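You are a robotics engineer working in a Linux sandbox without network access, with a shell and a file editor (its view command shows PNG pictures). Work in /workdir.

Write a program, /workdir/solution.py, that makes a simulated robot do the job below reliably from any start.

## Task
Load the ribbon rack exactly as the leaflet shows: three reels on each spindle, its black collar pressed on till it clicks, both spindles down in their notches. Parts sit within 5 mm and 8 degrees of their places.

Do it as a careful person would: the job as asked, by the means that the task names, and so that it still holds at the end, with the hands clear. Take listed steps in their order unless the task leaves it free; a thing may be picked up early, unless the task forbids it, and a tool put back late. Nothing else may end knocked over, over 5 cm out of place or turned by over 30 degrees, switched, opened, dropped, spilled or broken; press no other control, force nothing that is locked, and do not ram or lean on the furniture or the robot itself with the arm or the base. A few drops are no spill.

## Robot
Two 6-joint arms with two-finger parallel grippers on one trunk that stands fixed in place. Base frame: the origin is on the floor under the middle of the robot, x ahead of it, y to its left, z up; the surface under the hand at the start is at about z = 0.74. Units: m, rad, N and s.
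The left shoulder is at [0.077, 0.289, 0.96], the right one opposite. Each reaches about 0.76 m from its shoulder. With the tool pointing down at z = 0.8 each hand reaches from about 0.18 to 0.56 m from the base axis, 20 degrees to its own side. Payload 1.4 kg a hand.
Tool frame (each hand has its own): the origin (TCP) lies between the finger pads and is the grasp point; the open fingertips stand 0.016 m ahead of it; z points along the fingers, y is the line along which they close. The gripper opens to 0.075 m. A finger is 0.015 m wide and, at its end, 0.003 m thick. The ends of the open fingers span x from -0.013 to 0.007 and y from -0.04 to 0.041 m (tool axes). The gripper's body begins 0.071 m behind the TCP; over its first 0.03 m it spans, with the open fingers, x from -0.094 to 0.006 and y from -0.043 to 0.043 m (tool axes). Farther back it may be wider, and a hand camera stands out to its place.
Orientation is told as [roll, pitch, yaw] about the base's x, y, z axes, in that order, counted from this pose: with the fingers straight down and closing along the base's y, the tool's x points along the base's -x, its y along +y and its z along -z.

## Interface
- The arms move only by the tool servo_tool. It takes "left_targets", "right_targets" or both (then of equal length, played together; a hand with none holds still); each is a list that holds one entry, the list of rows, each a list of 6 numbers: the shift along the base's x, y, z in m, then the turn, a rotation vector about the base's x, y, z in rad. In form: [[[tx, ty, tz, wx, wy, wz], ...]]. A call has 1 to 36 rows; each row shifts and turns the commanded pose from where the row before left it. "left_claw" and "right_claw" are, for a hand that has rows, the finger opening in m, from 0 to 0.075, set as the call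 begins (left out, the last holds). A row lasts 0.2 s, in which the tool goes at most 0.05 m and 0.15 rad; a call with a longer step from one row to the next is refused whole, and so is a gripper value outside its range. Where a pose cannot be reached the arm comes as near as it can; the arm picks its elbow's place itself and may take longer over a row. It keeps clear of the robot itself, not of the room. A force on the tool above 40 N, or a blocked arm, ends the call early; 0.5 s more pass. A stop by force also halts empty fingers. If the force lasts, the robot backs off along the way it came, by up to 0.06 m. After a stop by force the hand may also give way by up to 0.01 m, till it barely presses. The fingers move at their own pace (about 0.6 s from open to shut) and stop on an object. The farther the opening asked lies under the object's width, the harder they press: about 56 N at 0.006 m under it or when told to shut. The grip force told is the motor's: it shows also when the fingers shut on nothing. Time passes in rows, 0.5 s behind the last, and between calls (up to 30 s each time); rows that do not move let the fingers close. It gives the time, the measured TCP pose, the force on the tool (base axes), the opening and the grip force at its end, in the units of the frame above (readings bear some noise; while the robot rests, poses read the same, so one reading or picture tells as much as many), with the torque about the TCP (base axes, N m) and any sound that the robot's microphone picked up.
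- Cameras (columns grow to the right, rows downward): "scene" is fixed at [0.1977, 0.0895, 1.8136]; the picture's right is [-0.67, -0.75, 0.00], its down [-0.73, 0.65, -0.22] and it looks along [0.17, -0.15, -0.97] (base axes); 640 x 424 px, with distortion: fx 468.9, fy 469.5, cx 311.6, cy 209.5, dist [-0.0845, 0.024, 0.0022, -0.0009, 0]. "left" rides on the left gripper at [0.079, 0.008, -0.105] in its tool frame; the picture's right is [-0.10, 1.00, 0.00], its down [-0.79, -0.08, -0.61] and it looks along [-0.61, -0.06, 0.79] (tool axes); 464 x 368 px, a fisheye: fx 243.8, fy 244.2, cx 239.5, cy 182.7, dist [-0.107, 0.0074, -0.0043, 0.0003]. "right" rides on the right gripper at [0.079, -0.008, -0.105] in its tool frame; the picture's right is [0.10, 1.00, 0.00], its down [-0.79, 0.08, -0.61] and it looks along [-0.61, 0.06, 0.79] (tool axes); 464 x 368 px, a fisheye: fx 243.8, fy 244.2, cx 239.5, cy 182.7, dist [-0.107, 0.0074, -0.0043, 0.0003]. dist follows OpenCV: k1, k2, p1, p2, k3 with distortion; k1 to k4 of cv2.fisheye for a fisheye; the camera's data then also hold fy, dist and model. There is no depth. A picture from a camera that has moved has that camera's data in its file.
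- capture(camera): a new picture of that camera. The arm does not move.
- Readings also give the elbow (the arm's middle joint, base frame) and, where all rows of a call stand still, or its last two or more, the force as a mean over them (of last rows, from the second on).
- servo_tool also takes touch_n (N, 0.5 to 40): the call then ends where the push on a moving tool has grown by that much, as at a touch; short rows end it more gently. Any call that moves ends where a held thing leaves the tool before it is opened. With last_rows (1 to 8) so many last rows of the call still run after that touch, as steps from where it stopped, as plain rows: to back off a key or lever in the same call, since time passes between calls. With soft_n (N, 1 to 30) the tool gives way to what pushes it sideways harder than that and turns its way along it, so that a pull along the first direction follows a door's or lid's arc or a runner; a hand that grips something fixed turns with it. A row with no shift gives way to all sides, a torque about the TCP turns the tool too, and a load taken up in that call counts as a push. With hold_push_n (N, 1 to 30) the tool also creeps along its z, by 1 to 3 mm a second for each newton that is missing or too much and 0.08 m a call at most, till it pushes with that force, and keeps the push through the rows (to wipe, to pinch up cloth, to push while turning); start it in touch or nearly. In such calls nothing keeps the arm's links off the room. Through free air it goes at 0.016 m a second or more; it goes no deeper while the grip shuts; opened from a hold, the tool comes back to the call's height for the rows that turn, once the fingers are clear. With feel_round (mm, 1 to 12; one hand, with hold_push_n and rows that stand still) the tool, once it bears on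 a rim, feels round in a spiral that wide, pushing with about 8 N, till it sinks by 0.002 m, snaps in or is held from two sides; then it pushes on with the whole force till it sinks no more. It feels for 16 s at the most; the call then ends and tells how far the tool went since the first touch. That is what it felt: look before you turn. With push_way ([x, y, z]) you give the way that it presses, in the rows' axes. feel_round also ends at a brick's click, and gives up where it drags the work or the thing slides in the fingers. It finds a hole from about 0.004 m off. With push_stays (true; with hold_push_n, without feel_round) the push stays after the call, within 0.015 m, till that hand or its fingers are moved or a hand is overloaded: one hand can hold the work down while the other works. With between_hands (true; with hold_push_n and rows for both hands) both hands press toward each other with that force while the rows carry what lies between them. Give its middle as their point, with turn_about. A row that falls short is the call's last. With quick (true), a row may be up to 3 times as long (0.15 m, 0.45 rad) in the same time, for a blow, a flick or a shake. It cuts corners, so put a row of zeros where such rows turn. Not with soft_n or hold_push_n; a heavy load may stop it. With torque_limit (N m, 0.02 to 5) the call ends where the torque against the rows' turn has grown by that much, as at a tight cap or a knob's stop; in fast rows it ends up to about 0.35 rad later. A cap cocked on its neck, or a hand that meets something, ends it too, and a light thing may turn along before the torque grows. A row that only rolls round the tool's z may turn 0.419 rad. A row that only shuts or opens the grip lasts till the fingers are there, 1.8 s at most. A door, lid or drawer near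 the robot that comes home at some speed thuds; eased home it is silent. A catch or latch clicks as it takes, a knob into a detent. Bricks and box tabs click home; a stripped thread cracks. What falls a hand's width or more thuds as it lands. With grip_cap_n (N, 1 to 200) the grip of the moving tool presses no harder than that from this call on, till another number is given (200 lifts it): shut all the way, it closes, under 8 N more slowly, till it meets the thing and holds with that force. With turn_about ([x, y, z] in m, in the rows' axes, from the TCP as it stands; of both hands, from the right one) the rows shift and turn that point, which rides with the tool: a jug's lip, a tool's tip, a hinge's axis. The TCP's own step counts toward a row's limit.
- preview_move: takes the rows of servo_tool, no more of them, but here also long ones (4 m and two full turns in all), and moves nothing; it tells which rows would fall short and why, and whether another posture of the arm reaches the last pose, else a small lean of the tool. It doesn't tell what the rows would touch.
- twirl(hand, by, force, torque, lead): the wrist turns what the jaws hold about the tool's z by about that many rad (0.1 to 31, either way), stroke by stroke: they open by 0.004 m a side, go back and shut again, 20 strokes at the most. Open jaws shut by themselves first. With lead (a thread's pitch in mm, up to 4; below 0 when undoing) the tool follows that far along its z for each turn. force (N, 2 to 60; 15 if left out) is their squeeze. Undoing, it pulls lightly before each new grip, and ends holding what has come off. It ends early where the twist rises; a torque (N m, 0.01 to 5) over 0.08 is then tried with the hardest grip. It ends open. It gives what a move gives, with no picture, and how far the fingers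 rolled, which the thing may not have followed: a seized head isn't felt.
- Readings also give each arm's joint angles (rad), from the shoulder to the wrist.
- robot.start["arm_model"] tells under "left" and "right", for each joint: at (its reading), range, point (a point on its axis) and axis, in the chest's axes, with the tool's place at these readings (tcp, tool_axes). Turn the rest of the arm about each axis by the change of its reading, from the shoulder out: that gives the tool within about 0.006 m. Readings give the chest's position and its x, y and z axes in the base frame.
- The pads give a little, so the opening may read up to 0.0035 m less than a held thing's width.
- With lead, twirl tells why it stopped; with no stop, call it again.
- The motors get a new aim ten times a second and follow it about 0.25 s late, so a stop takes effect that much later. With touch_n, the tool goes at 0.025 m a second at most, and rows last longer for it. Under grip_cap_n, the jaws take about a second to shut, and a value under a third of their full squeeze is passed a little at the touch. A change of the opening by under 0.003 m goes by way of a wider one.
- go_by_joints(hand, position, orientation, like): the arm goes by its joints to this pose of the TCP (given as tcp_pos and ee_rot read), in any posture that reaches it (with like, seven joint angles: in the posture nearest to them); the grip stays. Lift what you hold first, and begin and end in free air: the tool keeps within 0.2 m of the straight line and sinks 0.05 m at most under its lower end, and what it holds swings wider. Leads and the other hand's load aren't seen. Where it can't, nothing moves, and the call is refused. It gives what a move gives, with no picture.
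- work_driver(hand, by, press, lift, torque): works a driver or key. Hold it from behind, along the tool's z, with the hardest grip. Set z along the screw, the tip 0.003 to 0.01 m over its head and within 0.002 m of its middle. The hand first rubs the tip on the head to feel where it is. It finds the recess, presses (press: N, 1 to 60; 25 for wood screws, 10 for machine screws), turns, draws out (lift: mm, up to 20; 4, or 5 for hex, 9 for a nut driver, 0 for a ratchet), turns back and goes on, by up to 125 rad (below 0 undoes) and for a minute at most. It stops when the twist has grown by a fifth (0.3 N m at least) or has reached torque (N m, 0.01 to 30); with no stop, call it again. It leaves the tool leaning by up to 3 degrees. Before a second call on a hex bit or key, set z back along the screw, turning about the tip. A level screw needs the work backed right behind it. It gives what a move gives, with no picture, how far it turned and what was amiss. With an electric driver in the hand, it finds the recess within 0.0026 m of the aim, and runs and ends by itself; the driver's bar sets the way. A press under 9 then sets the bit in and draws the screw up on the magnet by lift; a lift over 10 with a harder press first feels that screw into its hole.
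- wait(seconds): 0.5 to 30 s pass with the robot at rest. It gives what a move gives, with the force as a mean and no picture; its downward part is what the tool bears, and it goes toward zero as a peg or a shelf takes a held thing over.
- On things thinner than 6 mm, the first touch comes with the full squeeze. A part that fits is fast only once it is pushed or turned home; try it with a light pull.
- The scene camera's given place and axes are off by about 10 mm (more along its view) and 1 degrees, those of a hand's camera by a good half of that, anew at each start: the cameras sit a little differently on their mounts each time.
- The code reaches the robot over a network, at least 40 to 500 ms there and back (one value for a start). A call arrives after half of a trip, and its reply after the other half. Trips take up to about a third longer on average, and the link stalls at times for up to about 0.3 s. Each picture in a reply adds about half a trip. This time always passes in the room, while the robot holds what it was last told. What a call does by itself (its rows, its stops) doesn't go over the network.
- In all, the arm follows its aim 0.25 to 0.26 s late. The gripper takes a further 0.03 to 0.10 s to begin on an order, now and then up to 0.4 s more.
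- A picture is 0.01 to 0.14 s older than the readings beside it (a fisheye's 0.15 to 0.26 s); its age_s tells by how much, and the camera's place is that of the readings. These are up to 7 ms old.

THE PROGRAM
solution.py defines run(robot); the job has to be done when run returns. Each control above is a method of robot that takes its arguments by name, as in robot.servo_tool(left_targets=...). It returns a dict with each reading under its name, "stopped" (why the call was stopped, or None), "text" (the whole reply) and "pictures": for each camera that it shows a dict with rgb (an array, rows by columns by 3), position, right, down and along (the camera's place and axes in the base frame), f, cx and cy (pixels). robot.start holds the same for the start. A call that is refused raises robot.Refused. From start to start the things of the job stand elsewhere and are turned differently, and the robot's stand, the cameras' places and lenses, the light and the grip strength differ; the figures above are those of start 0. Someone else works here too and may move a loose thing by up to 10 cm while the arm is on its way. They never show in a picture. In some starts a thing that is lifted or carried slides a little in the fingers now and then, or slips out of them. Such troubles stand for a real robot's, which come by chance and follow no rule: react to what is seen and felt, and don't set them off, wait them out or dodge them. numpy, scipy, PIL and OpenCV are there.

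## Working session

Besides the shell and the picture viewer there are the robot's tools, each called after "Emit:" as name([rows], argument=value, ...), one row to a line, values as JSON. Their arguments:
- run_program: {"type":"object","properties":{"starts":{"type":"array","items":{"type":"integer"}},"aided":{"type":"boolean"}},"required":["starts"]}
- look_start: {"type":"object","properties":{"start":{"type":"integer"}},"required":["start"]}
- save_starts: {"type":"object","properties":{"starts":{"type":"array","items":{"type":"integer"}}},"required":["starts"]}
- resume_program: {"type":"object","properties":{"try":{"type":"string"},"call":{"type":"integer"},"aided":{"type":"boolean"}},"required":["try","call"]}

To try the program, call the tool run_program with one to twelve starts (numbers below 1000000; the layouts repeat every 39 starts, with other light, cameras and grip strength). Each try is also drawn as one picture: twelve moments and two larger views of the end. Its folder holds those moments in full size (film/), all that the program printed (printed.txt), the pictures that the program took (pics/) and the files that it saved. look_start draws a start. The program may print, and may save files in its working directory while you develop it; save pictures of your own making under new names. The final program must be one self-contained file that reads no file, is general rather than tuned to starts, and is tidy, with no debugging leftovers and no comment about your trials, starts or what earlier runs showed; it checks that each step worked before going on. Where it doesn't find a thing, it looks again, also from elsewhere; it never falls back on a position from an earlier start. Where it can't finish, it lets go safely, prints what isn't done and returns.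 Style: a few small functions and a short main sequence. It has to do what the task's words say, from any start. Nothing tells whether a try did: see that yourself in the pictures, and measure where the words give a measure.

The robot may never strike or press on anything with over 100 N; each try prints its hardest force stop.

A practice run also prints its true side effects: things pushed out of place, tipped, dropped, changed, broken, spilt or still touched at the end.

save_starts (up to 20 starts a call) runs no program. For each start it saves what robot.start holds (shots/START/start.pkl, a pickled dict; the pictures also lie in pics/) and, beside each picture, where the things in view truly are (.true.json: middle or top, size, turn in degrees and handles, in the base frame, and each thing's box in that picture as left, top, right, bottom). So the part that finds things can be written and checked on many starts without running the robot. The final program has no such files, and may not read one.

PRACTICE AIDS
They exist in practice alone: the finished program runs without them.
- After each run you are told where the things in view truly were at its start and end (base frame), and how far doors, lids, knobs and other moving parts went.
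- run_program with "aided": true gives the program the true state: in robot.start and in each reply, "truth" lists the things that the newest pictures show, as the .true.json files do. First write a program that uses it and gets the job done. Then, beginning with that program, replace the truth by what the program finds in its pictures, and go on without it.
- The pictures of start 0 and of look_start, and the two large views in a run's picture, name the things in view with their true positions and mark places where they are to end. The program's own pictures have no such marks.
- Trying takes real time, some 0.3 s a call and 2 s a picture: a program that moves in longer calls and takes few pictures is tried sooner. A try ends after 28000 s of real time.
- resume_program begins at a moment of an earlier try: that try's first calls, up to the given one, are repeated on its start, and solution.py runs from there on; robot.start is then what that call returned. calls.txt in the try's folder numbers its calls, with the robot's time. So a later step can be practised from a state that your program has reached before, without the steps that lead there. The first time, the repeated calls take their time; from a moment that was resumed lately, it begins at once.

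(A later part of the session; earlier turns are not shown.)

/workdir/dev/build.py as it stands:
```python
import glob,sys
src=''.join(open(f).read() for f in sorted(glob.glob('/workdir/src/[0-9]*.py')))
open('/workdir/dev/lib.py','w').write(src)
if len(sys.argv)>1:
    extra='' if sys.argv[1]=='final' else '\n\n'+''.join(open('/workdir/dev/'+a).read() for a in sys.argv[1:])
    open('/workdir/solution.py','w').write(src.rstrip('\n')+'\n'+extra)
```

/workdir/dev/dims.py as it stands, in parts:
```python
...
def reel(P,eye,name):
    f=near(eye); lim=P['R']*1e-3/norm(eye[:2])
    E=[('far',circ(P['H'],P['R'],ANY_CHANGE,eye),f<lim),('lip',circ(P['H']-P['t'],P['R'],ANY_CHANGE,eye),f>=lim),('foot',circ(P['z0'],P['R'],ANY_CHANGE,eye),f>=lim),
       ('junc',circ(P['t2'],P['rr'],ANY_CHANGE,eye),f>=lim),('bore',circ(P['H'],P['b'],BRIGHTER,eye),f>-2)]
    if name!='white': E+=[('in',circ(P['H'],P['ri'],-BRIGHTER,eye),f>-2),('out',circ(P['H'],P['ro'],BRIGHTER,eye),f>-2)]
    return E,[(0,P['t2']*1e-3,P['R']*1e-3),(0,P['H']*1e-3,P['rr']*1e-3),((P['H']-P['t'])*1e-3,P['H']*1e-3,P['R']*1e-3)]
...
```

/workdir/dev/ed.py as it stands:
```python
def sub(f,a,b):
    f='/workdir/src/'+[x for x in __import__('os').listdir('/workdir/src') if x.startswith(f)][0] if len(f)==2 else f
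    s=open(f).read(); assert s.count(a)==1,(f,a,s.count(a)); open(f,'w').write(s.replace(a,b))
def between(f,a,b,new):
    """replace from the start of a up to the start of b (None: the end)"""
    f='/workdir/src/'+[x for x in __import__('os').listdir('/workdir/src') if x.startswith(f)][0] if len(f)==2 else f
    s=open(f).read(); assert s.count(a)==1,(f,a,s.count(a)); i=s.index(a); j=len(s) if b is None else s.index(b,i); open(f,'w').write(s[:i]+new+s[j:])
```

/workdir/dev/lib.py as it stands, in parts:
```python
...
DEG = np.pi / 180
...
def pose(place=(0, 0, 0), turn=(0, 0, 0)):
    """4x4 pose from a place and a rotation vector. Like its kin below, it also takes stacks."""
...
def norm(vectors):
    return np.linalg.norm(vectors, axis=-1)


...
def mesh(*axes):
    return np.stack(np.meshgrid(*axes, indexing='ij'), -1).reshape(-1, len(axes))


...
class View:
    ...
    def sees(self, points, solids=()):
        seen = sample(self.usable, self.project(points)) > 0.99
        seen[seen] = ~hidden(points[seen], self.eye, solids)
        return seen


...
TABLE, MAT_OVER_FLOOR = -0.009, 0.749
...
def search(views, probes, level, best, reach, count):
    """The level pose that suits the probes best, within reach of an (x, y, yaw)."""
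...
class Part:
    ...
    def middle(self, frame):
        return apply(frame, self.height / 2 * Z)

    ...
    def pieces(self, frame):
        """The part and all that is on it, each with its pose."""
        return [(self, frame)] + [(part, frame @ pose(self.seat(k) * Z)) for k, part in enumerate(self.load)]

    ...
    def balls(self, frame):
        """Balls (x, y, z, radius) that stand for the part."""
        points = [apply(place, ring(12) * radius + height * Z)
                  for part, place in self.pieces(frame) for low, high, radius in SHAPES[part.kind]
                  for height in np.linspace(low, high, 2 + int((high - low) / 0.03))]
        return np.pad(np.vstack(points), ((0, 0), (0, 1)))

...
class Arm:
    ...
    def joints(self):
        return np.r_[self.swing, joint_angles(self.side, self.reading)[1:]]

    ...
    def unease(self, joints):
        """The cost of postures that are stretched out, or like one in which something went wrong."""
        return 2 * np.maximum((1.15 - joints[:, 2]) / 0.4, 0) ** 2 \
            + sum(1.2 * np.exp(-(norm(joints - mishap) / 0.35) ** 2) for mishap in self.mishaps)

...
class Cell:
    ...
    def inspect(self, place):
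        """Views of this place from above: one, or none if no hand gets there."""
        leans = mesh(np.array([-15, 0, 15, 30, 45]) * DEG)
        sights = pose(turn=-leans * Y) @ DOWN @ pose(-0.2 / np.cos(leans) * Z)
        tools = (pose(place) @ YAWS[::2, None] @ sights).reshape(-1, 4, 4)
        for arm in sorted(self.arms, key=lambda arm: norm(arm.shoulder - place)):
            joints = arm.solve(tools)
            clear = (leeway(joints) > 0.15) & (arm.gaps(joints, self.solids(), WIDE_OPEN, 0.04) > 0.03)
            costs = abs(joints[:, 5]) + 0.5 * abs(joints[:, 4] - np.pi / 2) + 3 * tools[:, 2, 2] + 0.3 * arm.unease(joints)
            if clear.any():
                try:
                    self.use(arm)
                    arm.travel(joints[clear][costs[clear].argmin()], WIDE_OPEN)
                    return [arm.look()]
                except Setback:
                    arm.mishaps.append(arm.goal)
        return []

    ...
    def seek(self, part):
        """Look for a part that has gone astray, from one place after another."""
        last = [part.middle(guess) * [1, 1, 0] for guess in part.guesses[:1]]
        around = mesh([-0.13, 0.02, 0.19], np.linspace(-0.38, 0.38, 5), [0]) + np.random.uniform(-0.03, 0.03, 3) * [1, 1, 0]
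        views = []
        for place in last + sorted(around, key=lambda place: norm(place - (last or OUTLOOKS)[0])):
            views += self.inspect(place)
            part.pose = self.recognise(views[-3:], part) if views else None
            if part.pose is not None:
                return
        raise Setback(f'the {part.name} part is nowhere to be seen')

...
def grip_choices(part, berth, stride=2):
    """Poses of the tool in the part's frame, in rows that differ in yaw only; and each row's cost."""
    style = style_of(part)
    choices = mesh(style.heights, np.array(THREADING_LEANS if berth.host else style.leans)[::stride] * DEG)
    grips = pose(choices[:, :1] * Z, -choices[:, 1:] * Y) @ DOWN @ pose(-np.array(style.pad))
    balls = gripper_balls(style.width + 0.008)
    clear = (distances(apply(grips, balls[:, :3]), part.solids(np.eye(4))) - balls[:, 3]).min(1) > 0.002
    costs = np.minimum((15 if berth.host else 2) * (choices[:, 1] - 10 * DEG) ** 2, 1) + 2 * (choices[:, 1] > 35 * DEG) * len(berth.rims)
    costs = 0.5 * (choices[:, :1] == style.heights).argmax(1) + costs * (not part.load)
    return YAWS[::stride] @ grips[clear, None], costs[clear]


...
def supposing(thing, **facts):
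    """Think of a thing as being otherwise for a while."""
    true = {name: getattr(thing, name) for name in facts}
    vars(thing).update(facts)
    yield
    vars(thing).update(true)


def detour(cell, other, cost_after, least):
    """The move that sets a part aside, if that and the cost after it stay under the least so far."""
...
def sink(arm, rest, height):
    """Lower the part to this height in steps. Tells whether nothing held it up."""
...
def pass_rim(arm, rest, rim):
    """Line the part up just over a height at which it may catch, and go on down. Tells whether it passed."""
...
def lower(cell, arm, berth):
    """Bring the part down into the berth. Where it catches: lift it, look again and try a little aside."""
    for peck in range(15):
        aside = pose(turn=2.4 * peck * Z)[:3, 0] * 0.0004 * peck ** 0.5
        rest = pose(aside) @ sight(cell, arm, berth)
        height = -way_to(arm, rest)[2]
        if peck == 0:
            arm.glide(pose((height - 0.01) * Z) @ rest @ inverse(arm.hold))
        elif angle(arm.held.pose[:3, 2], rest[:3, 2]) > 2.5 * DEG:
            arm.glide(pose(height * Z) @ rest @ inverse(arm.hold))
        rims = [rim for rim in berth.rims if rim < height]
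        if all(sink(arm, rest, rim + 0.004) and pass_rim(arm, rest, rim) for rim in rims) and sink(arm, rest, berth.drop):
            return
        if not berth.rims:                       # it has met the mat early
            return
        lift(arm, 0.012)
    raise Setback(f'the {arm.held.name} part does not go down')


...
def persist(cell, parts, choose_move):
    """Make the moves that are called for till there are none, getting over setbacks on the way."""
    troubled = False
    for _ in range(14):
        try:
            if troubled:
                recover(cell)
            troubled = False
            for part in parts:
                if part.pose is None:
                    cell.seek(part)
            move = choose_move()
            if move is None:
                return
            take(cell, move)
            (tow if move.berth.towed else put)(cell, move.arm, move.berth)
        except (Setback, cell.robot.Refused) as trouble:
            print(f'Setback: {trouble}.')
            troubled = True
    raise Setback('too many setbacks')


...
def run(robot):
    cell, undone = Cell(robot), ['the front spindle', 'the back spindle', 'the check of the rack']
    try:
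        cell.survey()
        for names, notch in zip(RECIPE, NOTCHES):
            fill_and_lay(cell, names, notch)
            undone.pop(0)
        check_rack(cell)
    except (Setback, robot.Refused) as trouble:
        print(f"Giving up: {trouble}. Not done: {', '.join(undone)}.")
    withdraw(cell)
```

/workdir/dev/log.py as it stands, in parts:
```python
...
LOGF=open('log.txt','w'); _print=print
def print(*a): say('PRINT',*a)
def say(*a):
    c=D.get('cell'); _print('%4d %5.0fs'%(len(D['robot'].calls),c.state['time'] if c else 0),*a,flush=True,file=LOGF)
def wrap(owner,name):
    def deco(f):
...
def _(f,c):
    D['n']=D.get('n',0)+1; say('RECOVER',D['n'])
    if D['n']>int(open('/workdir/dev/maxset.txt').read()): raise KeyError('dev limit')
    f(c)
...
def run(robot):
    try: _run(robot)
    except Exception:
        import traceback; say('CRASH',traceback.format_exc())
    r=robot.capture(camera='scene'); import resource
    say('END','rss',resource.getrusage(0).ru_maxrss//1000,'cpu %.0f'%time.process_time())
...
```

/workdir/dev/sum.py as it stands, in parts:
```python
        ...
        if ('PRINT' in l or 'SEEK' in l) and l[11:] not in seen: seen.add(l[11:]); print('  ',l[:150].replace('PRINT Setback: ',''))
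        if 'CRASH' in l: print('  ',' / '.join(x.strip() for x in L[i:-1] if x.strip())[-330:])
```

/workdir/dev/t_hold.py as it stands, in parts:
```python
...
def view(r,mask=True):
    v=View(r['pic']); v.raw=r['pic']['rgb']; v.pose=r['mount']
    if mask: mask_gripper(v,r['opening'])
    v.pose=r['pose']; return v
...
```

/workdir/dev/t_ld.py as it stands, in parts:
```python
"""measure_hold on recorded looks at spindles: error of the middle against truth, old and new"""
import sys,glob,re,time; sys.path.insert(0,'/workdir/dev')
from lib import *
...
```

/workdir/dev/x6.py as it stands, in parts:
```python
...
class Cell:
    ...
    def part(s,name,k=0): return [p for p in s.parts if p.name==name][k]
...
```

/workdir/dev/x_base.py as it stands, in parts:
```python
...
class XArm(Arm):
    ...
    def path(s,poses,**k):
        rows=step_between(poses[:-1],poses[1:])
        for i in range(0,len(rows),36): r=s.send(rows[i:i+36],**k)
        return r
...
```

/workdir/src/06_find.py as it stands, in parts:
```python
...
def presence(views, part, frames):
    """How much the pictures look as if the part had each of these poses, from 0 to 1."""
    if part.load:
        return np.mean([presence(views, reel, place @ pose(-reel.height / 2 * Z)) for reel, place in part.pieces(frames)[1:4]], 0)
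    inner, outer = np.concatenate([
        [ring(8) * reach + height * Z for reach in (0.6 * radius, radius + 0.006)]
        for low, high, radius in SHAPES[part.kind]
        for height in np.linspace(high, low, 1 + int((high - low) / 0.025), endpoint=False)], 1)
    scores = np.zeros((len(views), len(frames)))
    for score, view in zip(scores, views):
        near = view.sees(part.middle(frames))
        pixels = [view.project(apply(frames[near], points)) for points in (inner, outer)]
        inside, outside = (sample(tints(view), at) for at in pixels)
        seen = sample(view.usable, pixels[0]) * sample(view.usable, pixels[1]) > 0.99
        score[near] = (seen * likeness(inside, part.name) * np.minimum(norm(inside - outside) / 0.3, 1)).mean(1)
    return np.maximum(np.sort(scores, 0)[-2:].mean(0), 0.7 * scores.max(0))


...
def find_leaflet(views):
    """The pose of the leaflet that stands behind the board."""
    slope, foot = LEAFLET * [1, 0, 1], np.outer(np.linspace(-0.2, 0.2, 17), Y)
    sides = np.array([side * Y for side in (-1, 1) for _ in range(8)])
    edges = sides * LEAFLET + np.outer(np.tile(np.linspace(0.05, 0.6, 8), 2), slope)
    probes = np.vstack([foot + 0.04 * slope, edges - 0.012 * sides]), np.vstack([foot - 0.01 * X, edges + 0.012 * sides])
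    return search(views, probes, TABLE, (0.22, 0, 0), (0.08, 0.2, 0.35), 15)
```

```bash
cd /workdir && cat > /tmp/e5.py <<'EOF'
import sys; sys.path.insert(0,'/workdir/dev')
from ed import *
sub('06','''        return np.mean([presence(views, reel, place @ pose(-reel.height / 2 * Z)) for reel, place in part.pieces(frames)[1:4]], 0)
''','''        reels = part.pieces(frames)[1:4]
        return np.mean([presence(views, reel, place @ pose(-reel.height / 2 * Z)) for reel, place in reels], 0)
''')
sub('06','''    probes = np.vstack([foot + 0.04 * slope, edges - 0.012 * sides]), np.vstack([foot - 0.01 * X, edges + 0.012 * sides])
    return search(views, probes, TABLE''','''    within = np.vstack([foot + 0.04 * slope, edges - 0.012 * sides])
    beside = np.vstack([foot - 0.01 * X, edges + 0.012 * sides])
    return search(views, (within, beside), TABLE''')
sub('08','''            costs = abs(joints[:, 5]) + 0.5 * abs(joints[:, 4] - np.pi / 2) + 3 * tools[:, 2, 2] + 0.3 * arm.unease(joints)
''','''            bend = abs(joints[:, 5]) + 0.5 * abs(joints[:, 4] - np.pi / 2)
            costs = bend + 3 * tools[:, 2, 2] + 0.3 * arm.unease(joints)
''')
sub('08','''        around = mesh([-0.13, 0.02, 0.19], np.linspace(-0.38, 0.38, 5), [0]) + np.random.uniform(-0.03, 0.03, 3) * [1, 1, 0]
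''','''        around = mesh([-0.13, 0.02, 0.19], np.linspace(-0.38, 0.38, 5), [0])
        around += np.random.uniform(-0.03, 0.03, 3) * [1, 1, 0]
''')
sub('08','''        if norm(part.middle(part.pose) - view.eye) < 0.2 and view.sees(part.balls(part.pose)[:, :3], solids).mean() > 0.6 \\
                and presence(''','''        if norm(part.middle(part.pose) - view.eye) < 0.2 \\
                and view.sees(part.balls(part.pose)[:, :3], solids).mean() > 0.6 \\
                and presence(''')
sub('09','''    costs = np.minimum((15 if berth.host else 2) * (choices[:, 1] - 10 * DEG) ** 2, 1) + 2 * (choices[:, 1] > 35 * DEG) * len(berth.rims)
    costs = 0.5 * (choices[:, :1] == style.heights).argmax(1) + costs * (not part.load)
''','''    ranks, leans = (choices[:, :1] == style.heights).argmax(1), choices[:, 1]
    poor_view = np.minimum((15 if berth.host else 2) * (leans - 10 * DEG) ** 2, 1)
    poor_view += 2 * (leans > 35 * DEG) * len(berth.rims)
    costs = 0.5 * ranks + poor_view * (not part.load)
''')
sub('10','''        if all(sink(arm, rest, rim + 0.004) and pass_rim(arm, rest, rim) for rim in rims) and sink(arm, rest, berth.drop):
            return
        if not berth.rims:                       # it has met the mat early
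            return
''','''        passed = all(sink(arm, rest, rim + 0.004) and pass_rim(arm, rest, rim) for rim in rims)
        if passed and sink(arm, rest, berth.drop) or not berth.rims:      # only the mat can stop it then
            return
''')
sub('09','''    vars(thing).update(facts)
    yield
    vars(thing).update(true)
''','''    vars(thing).update(facts)
    try:
        yield
    finally:
        vars(thing).update(true)
''')
EOF
python3 /tmp/e5.py; cat src/02* src/03* src/04*
```

```text
# ---------------------------------------------------------------- pictures and edges

# What grows toward the marked side of an edge, as weights of red, green and blue.
BRIGHTER, BLUER, ANY_CHANGE = np.ones(3) / 3, np.array([-1., 0, 1]), np.zeros(3)
BRIGHT_LINE = np.full(3, np.inf)


class View:
    """A picture and the camera that took it."""

    def __init__(self, picture):
        self.rgb = cv2.GaussianBlur(picture['rgb'].astype(np.float32), (0, 0), 0.6)
        self.logs = np.log(self.rgb + 8)
        self.blueness = cv2.GaussianBlur(self.logs[..., 2] - self.logs[..., 0], (0, 0), 1.5)
        self.glare = np.float32(cv2.erode(self.rgb.min(2), np.ones((5, 5))) > 244)
        self.focal = np.array([picture['f'], picture['fy']])
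        self.centre = np.array([picture['cx'], picture['cy']])
        self.dist, self.fisheye = picture['dist'], picture['model'] == 'fisheye'
        axes = np.array([picture['right'], picture['down'], picture['along']]).T
        self.pose = pose(picture['position'], Rotation.from_matrix(axes).as_rotvec())
        self.usable = np.zeros(self.rgb.shape[:2], np.float32)
        self.usable[2:-2, 2:-2] = 1
        if self.fisheye:
            rows, columns = np.indices(self.usable.shape)
            self.usable[np.hypot(columns - self.centre[0], rows - self.centre[1]) > 228] = 0

    @property
    def eye(self):
        return self.pose[:3, 3]

    def project(self, points):
        local, k = (points - self.eye) @ self.pose[:3, :3], self.dist
        if self.fisheye:
            off_axis = norm(local[..., :2]) + 1e-12
            theta = np.minimum(np.arctan2(off_axis, local[..., 2]), 1.4)
            radius = theta * np.polyval([k[3], k[2], k[1], k[0], 1], theta ** 2)
            return local[..., :2] * (radius / off_axis)[..., None] * self.focal + self.centre
        flat = np.clip(local[..., :2] / np.maximum(local[..., 2:], 1e-3), -1.2, 1.2)
        r2 = (flat ** 2).sum(-1, keepdims=True)
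        gain = 1 + r2 * (k[0] + r2 * k[1]) + 2 * (flat @ [k[3], k[2]])[..., None]
        return (flat * gain + r2 * [k[3], k[2]]) * self.focal + self.centre

    def sees(self, points, solids=()):
        seen = sample(self.usable, self.project(points)) > 0.99
        seen[seen] = ~hidden(points[seen], self.eye, solids)
        return seen


def sample(image, pixels):
    """The image's values at these pixels; zero outside it."""
    flat = pixels.reshape(-1, 2).astype(np.float32)
    padded = np.pad(flat, ((0, 1024 - len(flat) % 1024), (0, 0))).reshape(-1, 1024, 2)
    values = cv2.remap(image, padded, None, cv2.INTER_LINEAR).reshape(-1, *image.shape[2:])
    return values[:len(flat)].reshape(pixels.shape[:-1] + image.shape[2:])


def edge_marks(points, along, side, cue):
    """Marks along an edge: place, direction, a side of it and what to expect there."""
    return np.stack(np.broadcast_arrays(points, along, side, cue), 1).astype(float)


def line_marks(start, end, side, cue, spacing=0.004):
    start, end = np.array(start, float), np.array(end, float)
    count = max(1, int(norm(end - start) / spacing))
    points = start + np.outer((np.arange(count) + 0.5) / count, end - start)
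    return edge_marks(points, unit(end - start), side, cue)


def circle_marks(height, radius, cue):
    """Marks round the z axis; the cue tells what grows outward."""
    out = ring(int(np.clip(radius * 2500, 16, 56)))
    return edge_marks(out * radius + height * Z, np.cross(Z, out), out, cue)


def placed_marks(frame, marks):
    result = marks.copy()
    result[:, :3] = marks[:, :3] @ frame[:3, :3].T
    result[:, 0] += frame[:3, 3]
    return result


def find_edges(view, marks, reach):
    """Search across each mark. Gives the pixel found, the way across and its contrast."""
    pixel = view.project(marks[:, 0])
    along = unit(view.project(marks[:, 0] + 1e-4 * marks[:, 1]) - pixel)
    across = along[:, ::-1] * [-1, 1]
    side = view.project(marks[:, 0] + 1e-4 * marks[:, 2]) - pixel
    across *= np.where((side * across).sum(1, keepdims=True) < 0, -1, 1)
    offsets = np.arange(-reach - 2.5, reach + 2.6, 0.5)
    scan = pixel[:, None] + across[:, None] * offsets[:, None]
    thin = np.isinf(marks[:, 3, :1])
    smear = (along * np.where(thin, 1.5, 0.5))[:, None]
    colour = sum(sample(view.rgb, scan + smear * k) for k in range(-2, 3)) + 40
    colour /= colour.mean(1, keepdims=True)
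    change = colour[:, 6:-2] - colour[:, 2:-6]
    cue = np.where(thin, 0, marks[:, 3])[:, None]
    contrast = np.where(cue.any(2), (change * cue).sum(2), norm(change) / 1.7)
    grey = colour.mean(2)
    crest = grey[:, 4:-4] - 0.75 * np.maximum(grey[:, :-8], grey[:, 8:]) \
        - 0.25 * np.minimum(grey[:, :-8], grey[:, 8:])
    contrast = np.where(thin, 6 * crest, contrast)
    usable = sample(view.usable, scan) > 0.99
    usable = usable[:, :-8] & usable[:, 8:]
    before, here, after = contrast[:, :-2], contrast[:, 1:-1], contrast[:, 2:]
    peak = (here >= before) & (here > after) & usable[:, :-2] & usable[:, 2:]
    offsets = offsets[5:-5]
    best = np.arange(len(marks)), (peak * here * np.exp(-0.5 * (offsets / reach) ** 2)).argmax(1)
    fine = 0.25 * (before - after)[best] / np.minimum((before - 2 * here + after)[best], -1e-9)
    found = pixel + across * (offsets[best[1]] + np.clip(fine, -0.5, 0.5))[:, None]
    return found, across, (peak * here)[best]


def fit(views, marks_in, start, about, spread, reaches, tolerance=0.8):
    """Move a model from its start pose till its marks lie on the pictures' edges.

    marks_in(view, pose) gives the marks in sight. The spread is how far the model may be
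    off, along and round the axes of the frame `about`. Gives the pose, how many marks
    found their edge within the tolerance (in pixels) and how many could have.
    """
    step, current, hits, total = np.zeros(6), start, 0, 0
    firmness = np.diag(1 / np.array(spread) ** 2)
    for reach in reaches:
        matches, total, back = [], 0, inverse(current)
        for view in views:
            marks = marks_in(view, current)
            if len(marks):
                total += (sample(view.glare, view.project(marks[:, 0])) < 0.5).sum()
                found, across, contrast = find_edges(view, marks, reach)
                trust = np.clip((contrast - 0.04) / 0.06, 0, 1)
                matches.append((view, apply(back, marks[:, 0]), found, across, trust))
        for _ in range(4):
            normal, pull, hits = firmness.copy(), -firmness @ step, 0
            pivot = about @ pose(step[:3])
            for view, points, found, across, trust in matches:
                points = apply(current, points)
                pixel = view.project(points)
                miss = ((found - pixel) * across).sum(1)
                slope = np.stack([((view.project(points + 1e-5 * axis) - pixel) * across).sum(1)
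                                  for axis in about[:3, :3].T], 1) * 1e5
                slope = np.c_[slope, np.cross(apply(inverse(pivot), points), slope)]
                weight = trust / (1 + (miss / max(reach / 2, 0.8)) ** 2) ** 2 / max(reach / 3, 0.7) ** 2
                normal += slope.T @ (slope * weight[:, None])
                pull += slope.T @ (miss * weight)
                hits += ((abs(miss) < tolerance) & (trust > 0.3)).sum()
            step = step + np.linalg.solve(normal, pull)
            current = about @ pose(step[:3], step[3:]) @ inverse(about) @ start
    return current, hits, total


# ---------------------------------------------------------------- the board and the rack

MAT, BOARD = np.array([0.1437, 0.3337]), np.array([0.15, 0.34, 0])     # half sizes
TABLE, MAT_OVER_FLOOR = -0.009, 0.749
SOCKETS, SOCKET_TOP = (np.array([0, -0.135, 0]), np.array([0, 0.135, 0])), 0.019
NOTCHES = (np.array([-0.02, 0, 0.0555]), np.array([0.06, 0, 0.0815]))   # the spindles' axes
RACK_FOOT = (-0.062, 0.102), (-0.062, 0.062), (0, 0.0145)
POST_FACES = 0.0481, 0.0573


def post_outline(notch):
    """One half of a post, as (x from the notch, z) from its foot to the notch's floor."""
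    top = notch[2] + 0.013
    return [(0.026, RACK_FOOT[2][1]), (0.016, top), (0.0073, top),
            (0.0047, top - 0.004), (0.0047, notch[2] - 0.004), (0, notch[2] - 0.004)]


def post_corners():
    """For each half post, its outline on the inner and on the outer face."""
    return [np.array([[(notch[0] + half * x, side * y, z) for x, z in post_outline(notch)]
                      for y in POST_FACES])
            for notch in NOTCHES for half in (-1, 1) for side in (-1, 1)]


def rack_solids():
    solids = [hull(mesh(*RACK_FOOT))]
    for corners in post_corners():
        solids.append(hull(corners[:, :5].reshape(-1, 3)))
        foot = corners[:, 5] * [1, 1, 0] + RACK_FOOT[2][1] * Z
        solids.append(hull(np.vstack([corners[:, [0, 4, 5]].reshape(-1, 3), foot])))
    return solids + [placed(pose(socket), [cylinder(0, SOCKET_TOP, 0.02)])[0] for socket in SOCKETS]


def mat_marks():
    corners = np.c_[MAT * [[1, 1], [1, -1], [-1, -1], [-1, 1]], np.zeros(4)]
    return np.vstack([line_marks(a, b, -(a + b), BLUER, 0.006)
                      for a, b in zip(corners, np.roll(corners, 1, 0))])


def grid_marks():
    lines = [((x, -0.33, 0), (x, 0.33, 0), X) for x in np.arange(0.1314, -0.14, -0.0254)]
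    lines += [((-0.14, y, 0), (0.14, y, 0), Y) for y in np.arange(0.3213, -0.33, -0.0254)]
    return np.vstack([line_marks(*line, BRIGHT_LINE, 0.008) for line in lines])


def rack_marks():
    marks = [placed_marks(pose(socket), circle_marks(SOCKET_TOP, 0.0045, BRIGHTER)) for socket in SOCKETS]
    for corners in post_corners():
        marks += [line_marks(a, b, Y, ANY_CHANGE) for face in corners for a, b in zip(face[:2], face[1:3])]
        marks += [line_marks(face[3], face[4], Y, ANY_CHANGE) for face in corners]
        marks += [line_marks(*corners[:, k], X, ANY_CHANGE) for k in (1, 2)]
    return np.vstack(marks)


def foot_marks(eye):
    """The outline of the rack's foot against the mat, as seen from the eye."""
    (x0, x1), (y0, y1), (low, high) = RACK_FOOT
    corners = np.array([(x0, y0, 0), (x1, y0, 0), (x1, y1, 0), (x0, y1, 0)])
    marks = []
    for a, b in zip(corners, np.roll(corners, -1, 0)):
        out = np.cross(b - a, Z)
        height = Z * (low if (eye - a) @ out > 0 else high)
        marks.append(line_marks(a + height, b + height, out, BLUER, 0.005))
    return np.vstack(marks)


GROUND = [np.array([[0, 0, 1, -TABLE]]), hull(mesh((-0.151, 0.151), (-0.341, 0.341), (-0.1, 0)))]
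RACK, MAT_MARKS, GRID_MARKS, RACK_MARKS = rack_solids(), mat_marks(), grid_marks(), rack_marks()


# Pairs of points on either side of an outline; the first of each pair looks bluer.
MAT_PROBES = [np.vstack([MAT_MARKS[::6, 0] + unit(MAT_MARKS[::6, 2]) * reach, extra]) for reach, extra in (
    (0.015, mesh([-0.08, 0.02, 0.12], [-0.09, 0.09], [0])),
    (-0.015, mesh([-0.045, 0.02, 0.085], [-0.03, 0.03], [0.014])))]


def blue_rise(view, probes, frames):
    """For each pose of the probes, how much bluer the first of the pairs look."""
    pixels = [view.project(apply(frames, points)) for points in probes]
    both = sample(view.usable, pixels[0]) * sample(view.usable, pixels[1]) > 0.99
    rise = sample(view.blueness, pixels[0]) - sample(view.blueness, pixels[1])
    return (np.clip(rise, -0.4, 0.4) * both).sum(1)


def search(views, probes, level, best, reach, count):
    """The level pose that suits the probes best, within reach of an (x, y, yaw)."""
    for reach, count in ((np.array(reach), count), (np.array(reach) * 3 / count, 9)):
        guesses = best + mesh(*[np.linspace(-1, 1, count)] * 3) * reach
        frames = pose(guesses * [1, 1, 0] + level * Z, guesses * Z)
        score = sum(blue_rise(view, probes, frames) for view in views)
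        best = guesses[score.argmax()]
    return frames[score.argmax()]


def find_board(views):
    """The board's rough pose in the robot's base frame."""
    return search(views, MAT_PROBES, MAT_OVER_FLOOR, (0.45, 0, 0), (0.24, 0.3, 1.1), 23)


def match_board(view, solids, rough):
    """The view's pose as the board in it tells, the edges that bear that out, and those in sight."""
    def outline(view, board):
        marks = np.vstack([MAT_MARKS, foot_marks(apply(inverse(board), view.eye))])
        return in_sight(marks, board)

    def everything(view, board):
        near = GRID_MARKS[norm(GRID_MARKS[:, 0] - view.eye) < min(0.36, 3.5 * view.eye[2])]
        return np.vstack([outline(view, board), in_sight(np.vstack([near, RACK_MARKS]), board)])

    def in_sight(marks, board):
        marks = marks[~hidden(marks[:, 0], apply(inverse(board), view.eye), RACK + solids)]
        marks = placed_marks(board, marks)
        return marks[view.sees(marks[:, 0])]

    board, about = np.eye(4), pose(view.eye + 0.1 * view.pose[:3, 2])
    if rough:
        turns = mesh(*[np.arange(-10, 11, 2) * DEG] * 3)
        boards = pose(view.eye, turns) @ pose(-view.eye)
        board = boards[blue_rise(view, MAT_PROBES, boards).argmax()] if rough > 1 else board
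        board = fit([view], outline, board, about, [0.01 * rough] * 3 + [0.025 * rough] * 3, (10 * rough, 12, 8))[0]
    board = fit([view], outline, board, about, [0.002] * 3 + [0.01] * 3, (6, 3))[0]
    board, hits, total = fit([view], everything, board, about, [0.002] * 3 + [0.01] * 3, (4, 2, 2))
    return inverse(board) @ view.pose, hits, total


def localise(view, solids):
    """Correct the view's pose by matching the board, near by or farther off. Tells whether that worked."""
    best, most = None, 70
    for rough in range(3):
        camera, hits, total = match_board(view, solids, rough)
        if hits > max(1.1 * most, 0.35 * total, 200 * bool(rough)):
            best, most = camera, hits
            if hits > 0.55 * total:
                break
    view.pose = view.pose if best is None else best
    return best is not None

# ---------------------------------------------------------------- the gripper, in its tool frame

WIDE_OPEN = 0.075
FAR_EDGE = np.array([(4.4, 15), (-4.4, 13.7), (-11.2, 8.8), (-17.7, 1.5), (-33, -16.3),
                     (-46, -29), (-94, -56)]) / 1000             # of a finger's inner face: x, z
RIDGE = np.array([(2.6, 14), (3.9, 7.5), (5.5, -0.3), (7, -10), (8.3, -15), (13, -27),
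                  (24.8, -56)]) / 1000                           # of its back: thickness, z


def subdivided(corners, spacing):
    return np.vstack([np.linspace(a, b, int(norm(b - a) / spacing) + 1, endpoint=False)
                      for a, b in zip(corners, corners[1:])] + [corners[-1]])


def finger_edges(opening, side):
    """The two edges of a finger that the hand's camera sees against the background."""
    far = np.insert(FAR_EDGE, 1, side * opening / 2, axis=1)
    ridge = np.c_[np.full(len(RIDGE), 0.006), side * (opening / 2 + RIDGE[:, 0]), RIDGE[:, 1]]
    return far, ridge


def mask_gripper(view, opening):
    """Rule out the pixels that show the gripper. The view is in the tool frame."""
    def rule_out(outline):
        pixels = [view.project(subdivided(outline, 0.005)).round().astype(np.int32)]
        cv2.fillPoly(view.usable, pixels, 0)
        cv2.polylines(view.usable, pixels, True, 0, 6)

    rule_out(np.array([(0.006, y, -0.057) for y in (-0.07, 0.07)] + [(0.006, y, -0.12) for y in (0.07, -0.07)]))
    view.with_fingers = view.usable.copy()
    for side in (-1, 1):
        far, ridge = finger_edges(opening, side)
        rule_out(np.vstack([ridge[::-1], far, (0.006, side * opening / 2, -0.06)]))


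def true_mount(pictures, mount):
    """The camera's pose on its hand, from how the open fingers look in these pictures."""
    view = View(dict(pictures[0], rgb=np.max([picture['rgb'] for picture in pictures], axis=0)))
    view.pose, marks = mount, []
    for side in (-1, 1):
        far, ridge = finger_edges(WIDE_OPEN, side)
        marks += [line_marks(a, b, Z - X, BRIGHTER, 0.002) for a, b in zip(far[:5], far[1:6])]
        marks += [line_marks(a, b, side * Y, BRIGHTER, 0.002) for a, b in zip(ridge, ridge[1:])]
    marks = np.vstack(marks)
    shifts = mesh(*[np.linspace(-0.016, 0.016, 17)] * 3)
    grey = np.log(cv2.GaussianBlur(view.rgb.mean(2), (0, 0), 1.5) + 10)
    outside, inside = (sample(grey, view.project(marks[:, 0] + reach * marks[:, 2] + shifts[:, None]))
                       for reach in (0.002, -0.002))
    shift = shifts[np.clip(outside - inside, -0.8, 0.8).sum(1).argmax()]
    fingers, hits, total = fit([view], lambda _, frame: placed_marks(frame, marks), pose(shift),
                               np.eye(4), [0.005] * 3 + [0.004] * 3, (6, 3, 2))
    return inverse(fingers) @ mount if hits > 0.5 * total else mount


def gripper_balls(opening):
    """Balls (x, y, z, radius) that stand for the gripper and its camera."""
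    balls = [(*place, 0.018) for place in mesh(np.linspace(-0.08, -0.008, 4), [-0.029, 0, 0.029], [-0.083])]
    balls += [(-0.044, 0, -0.12, 0.05), (-0.044, 0, -0.17, 0.045),
              (0.02, 0, -0.125, 0.02), (0.05, 0, -0.12, 0.02), (0.079, 0, -0.106, 0.024)]
    for z in (0.016, 0.009, 0, -0.01, -0.02, -0.032, -0.044, -0.056):
        far = np.interp(-z, -FAR_EDGE[1:, 1] - 0.001, FAR_EDGE[1:, 0])
        thickness = np.interp(-z, -RIDGE[:, 1], RIDGE[:, 0])
        balls += [(x, side * (opening / 2 + out), z, 0) for side in (-1, 1) for out in (0, thickness)
                  for x in np.linspace(far, 0.006, 2 + int((0.006 - far) / 0.012))]
    return np.array(balls)
```

```bash
cd /workdir && cat > /tmp/e6.py <<'EOF'
import sys; sys.path.insert(0,'/workdir/dev')
from ed import *
sub('10','''        except (Setback, cell.robot.Refused) as trouble:
            print(f'Setback: {trouble}.')
            troubled = True''','''        except Exception as trouble:
            print(f'Setback: {trouble}.')
            troubled = True''')
sub('10','''        except (Setback, cell.robot.Refused) as trouble:
            print(f'Setback: {trouble}.')

''','''        except Exception as trouble:
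            print(f'Setback: {trouble}.')

''')
sub('10',"    except (Setback, robot.Refused) as trouble:","    except Exception as trouble:")
sub('/workdir/dev/log.py',"def print(*a): say('PRINT',*a)","""def print(*a):
    import traceback
    say('PRINT',*a)
    if sys.exc_info()[0] not in (None,Setback): say('BUG',' / '.join(x.strip() for x in traceback.format_exc().splitlines())[-500:])""")
sub('/workdir/dev/log.py',"raise KeyError('dev limit')","raise KeyboardInterrupt('dev limit')")
sub('/workdir/dev/log.py',"    except Exception:\n        import traceback; say('CRASH'","    except BaseException:\n        import traceback; say('CRASH'")
sub('/workdir/dev/sum.py',"if 'CRASH' in l:","if 'BUG' in l: print('  ',l)\n        if 'CRASH' in l:")
EOF
python3 /tmp/e6.py; echo 14 > dev/maxset.txt; python3 dev/build.py log.py; timeout 400 python3 dev/dry.py "[5]" | cut -c1-600
```

```text
5 views 8 spi:r6.0/120 spi:l1.8/-50 red:r0.2/10 whi:l0.6/20 gre:l0.8/20 col:r1.1/10 spi:r1.1/-40 spi:l0.3/20 blu:r0.1/10 yel:l0.5/20 pin:r0.0/10 col:l1.0/20 spi:r0.8/-60 | calls 214 sim 427s slack 0.05 cpu 76s
```

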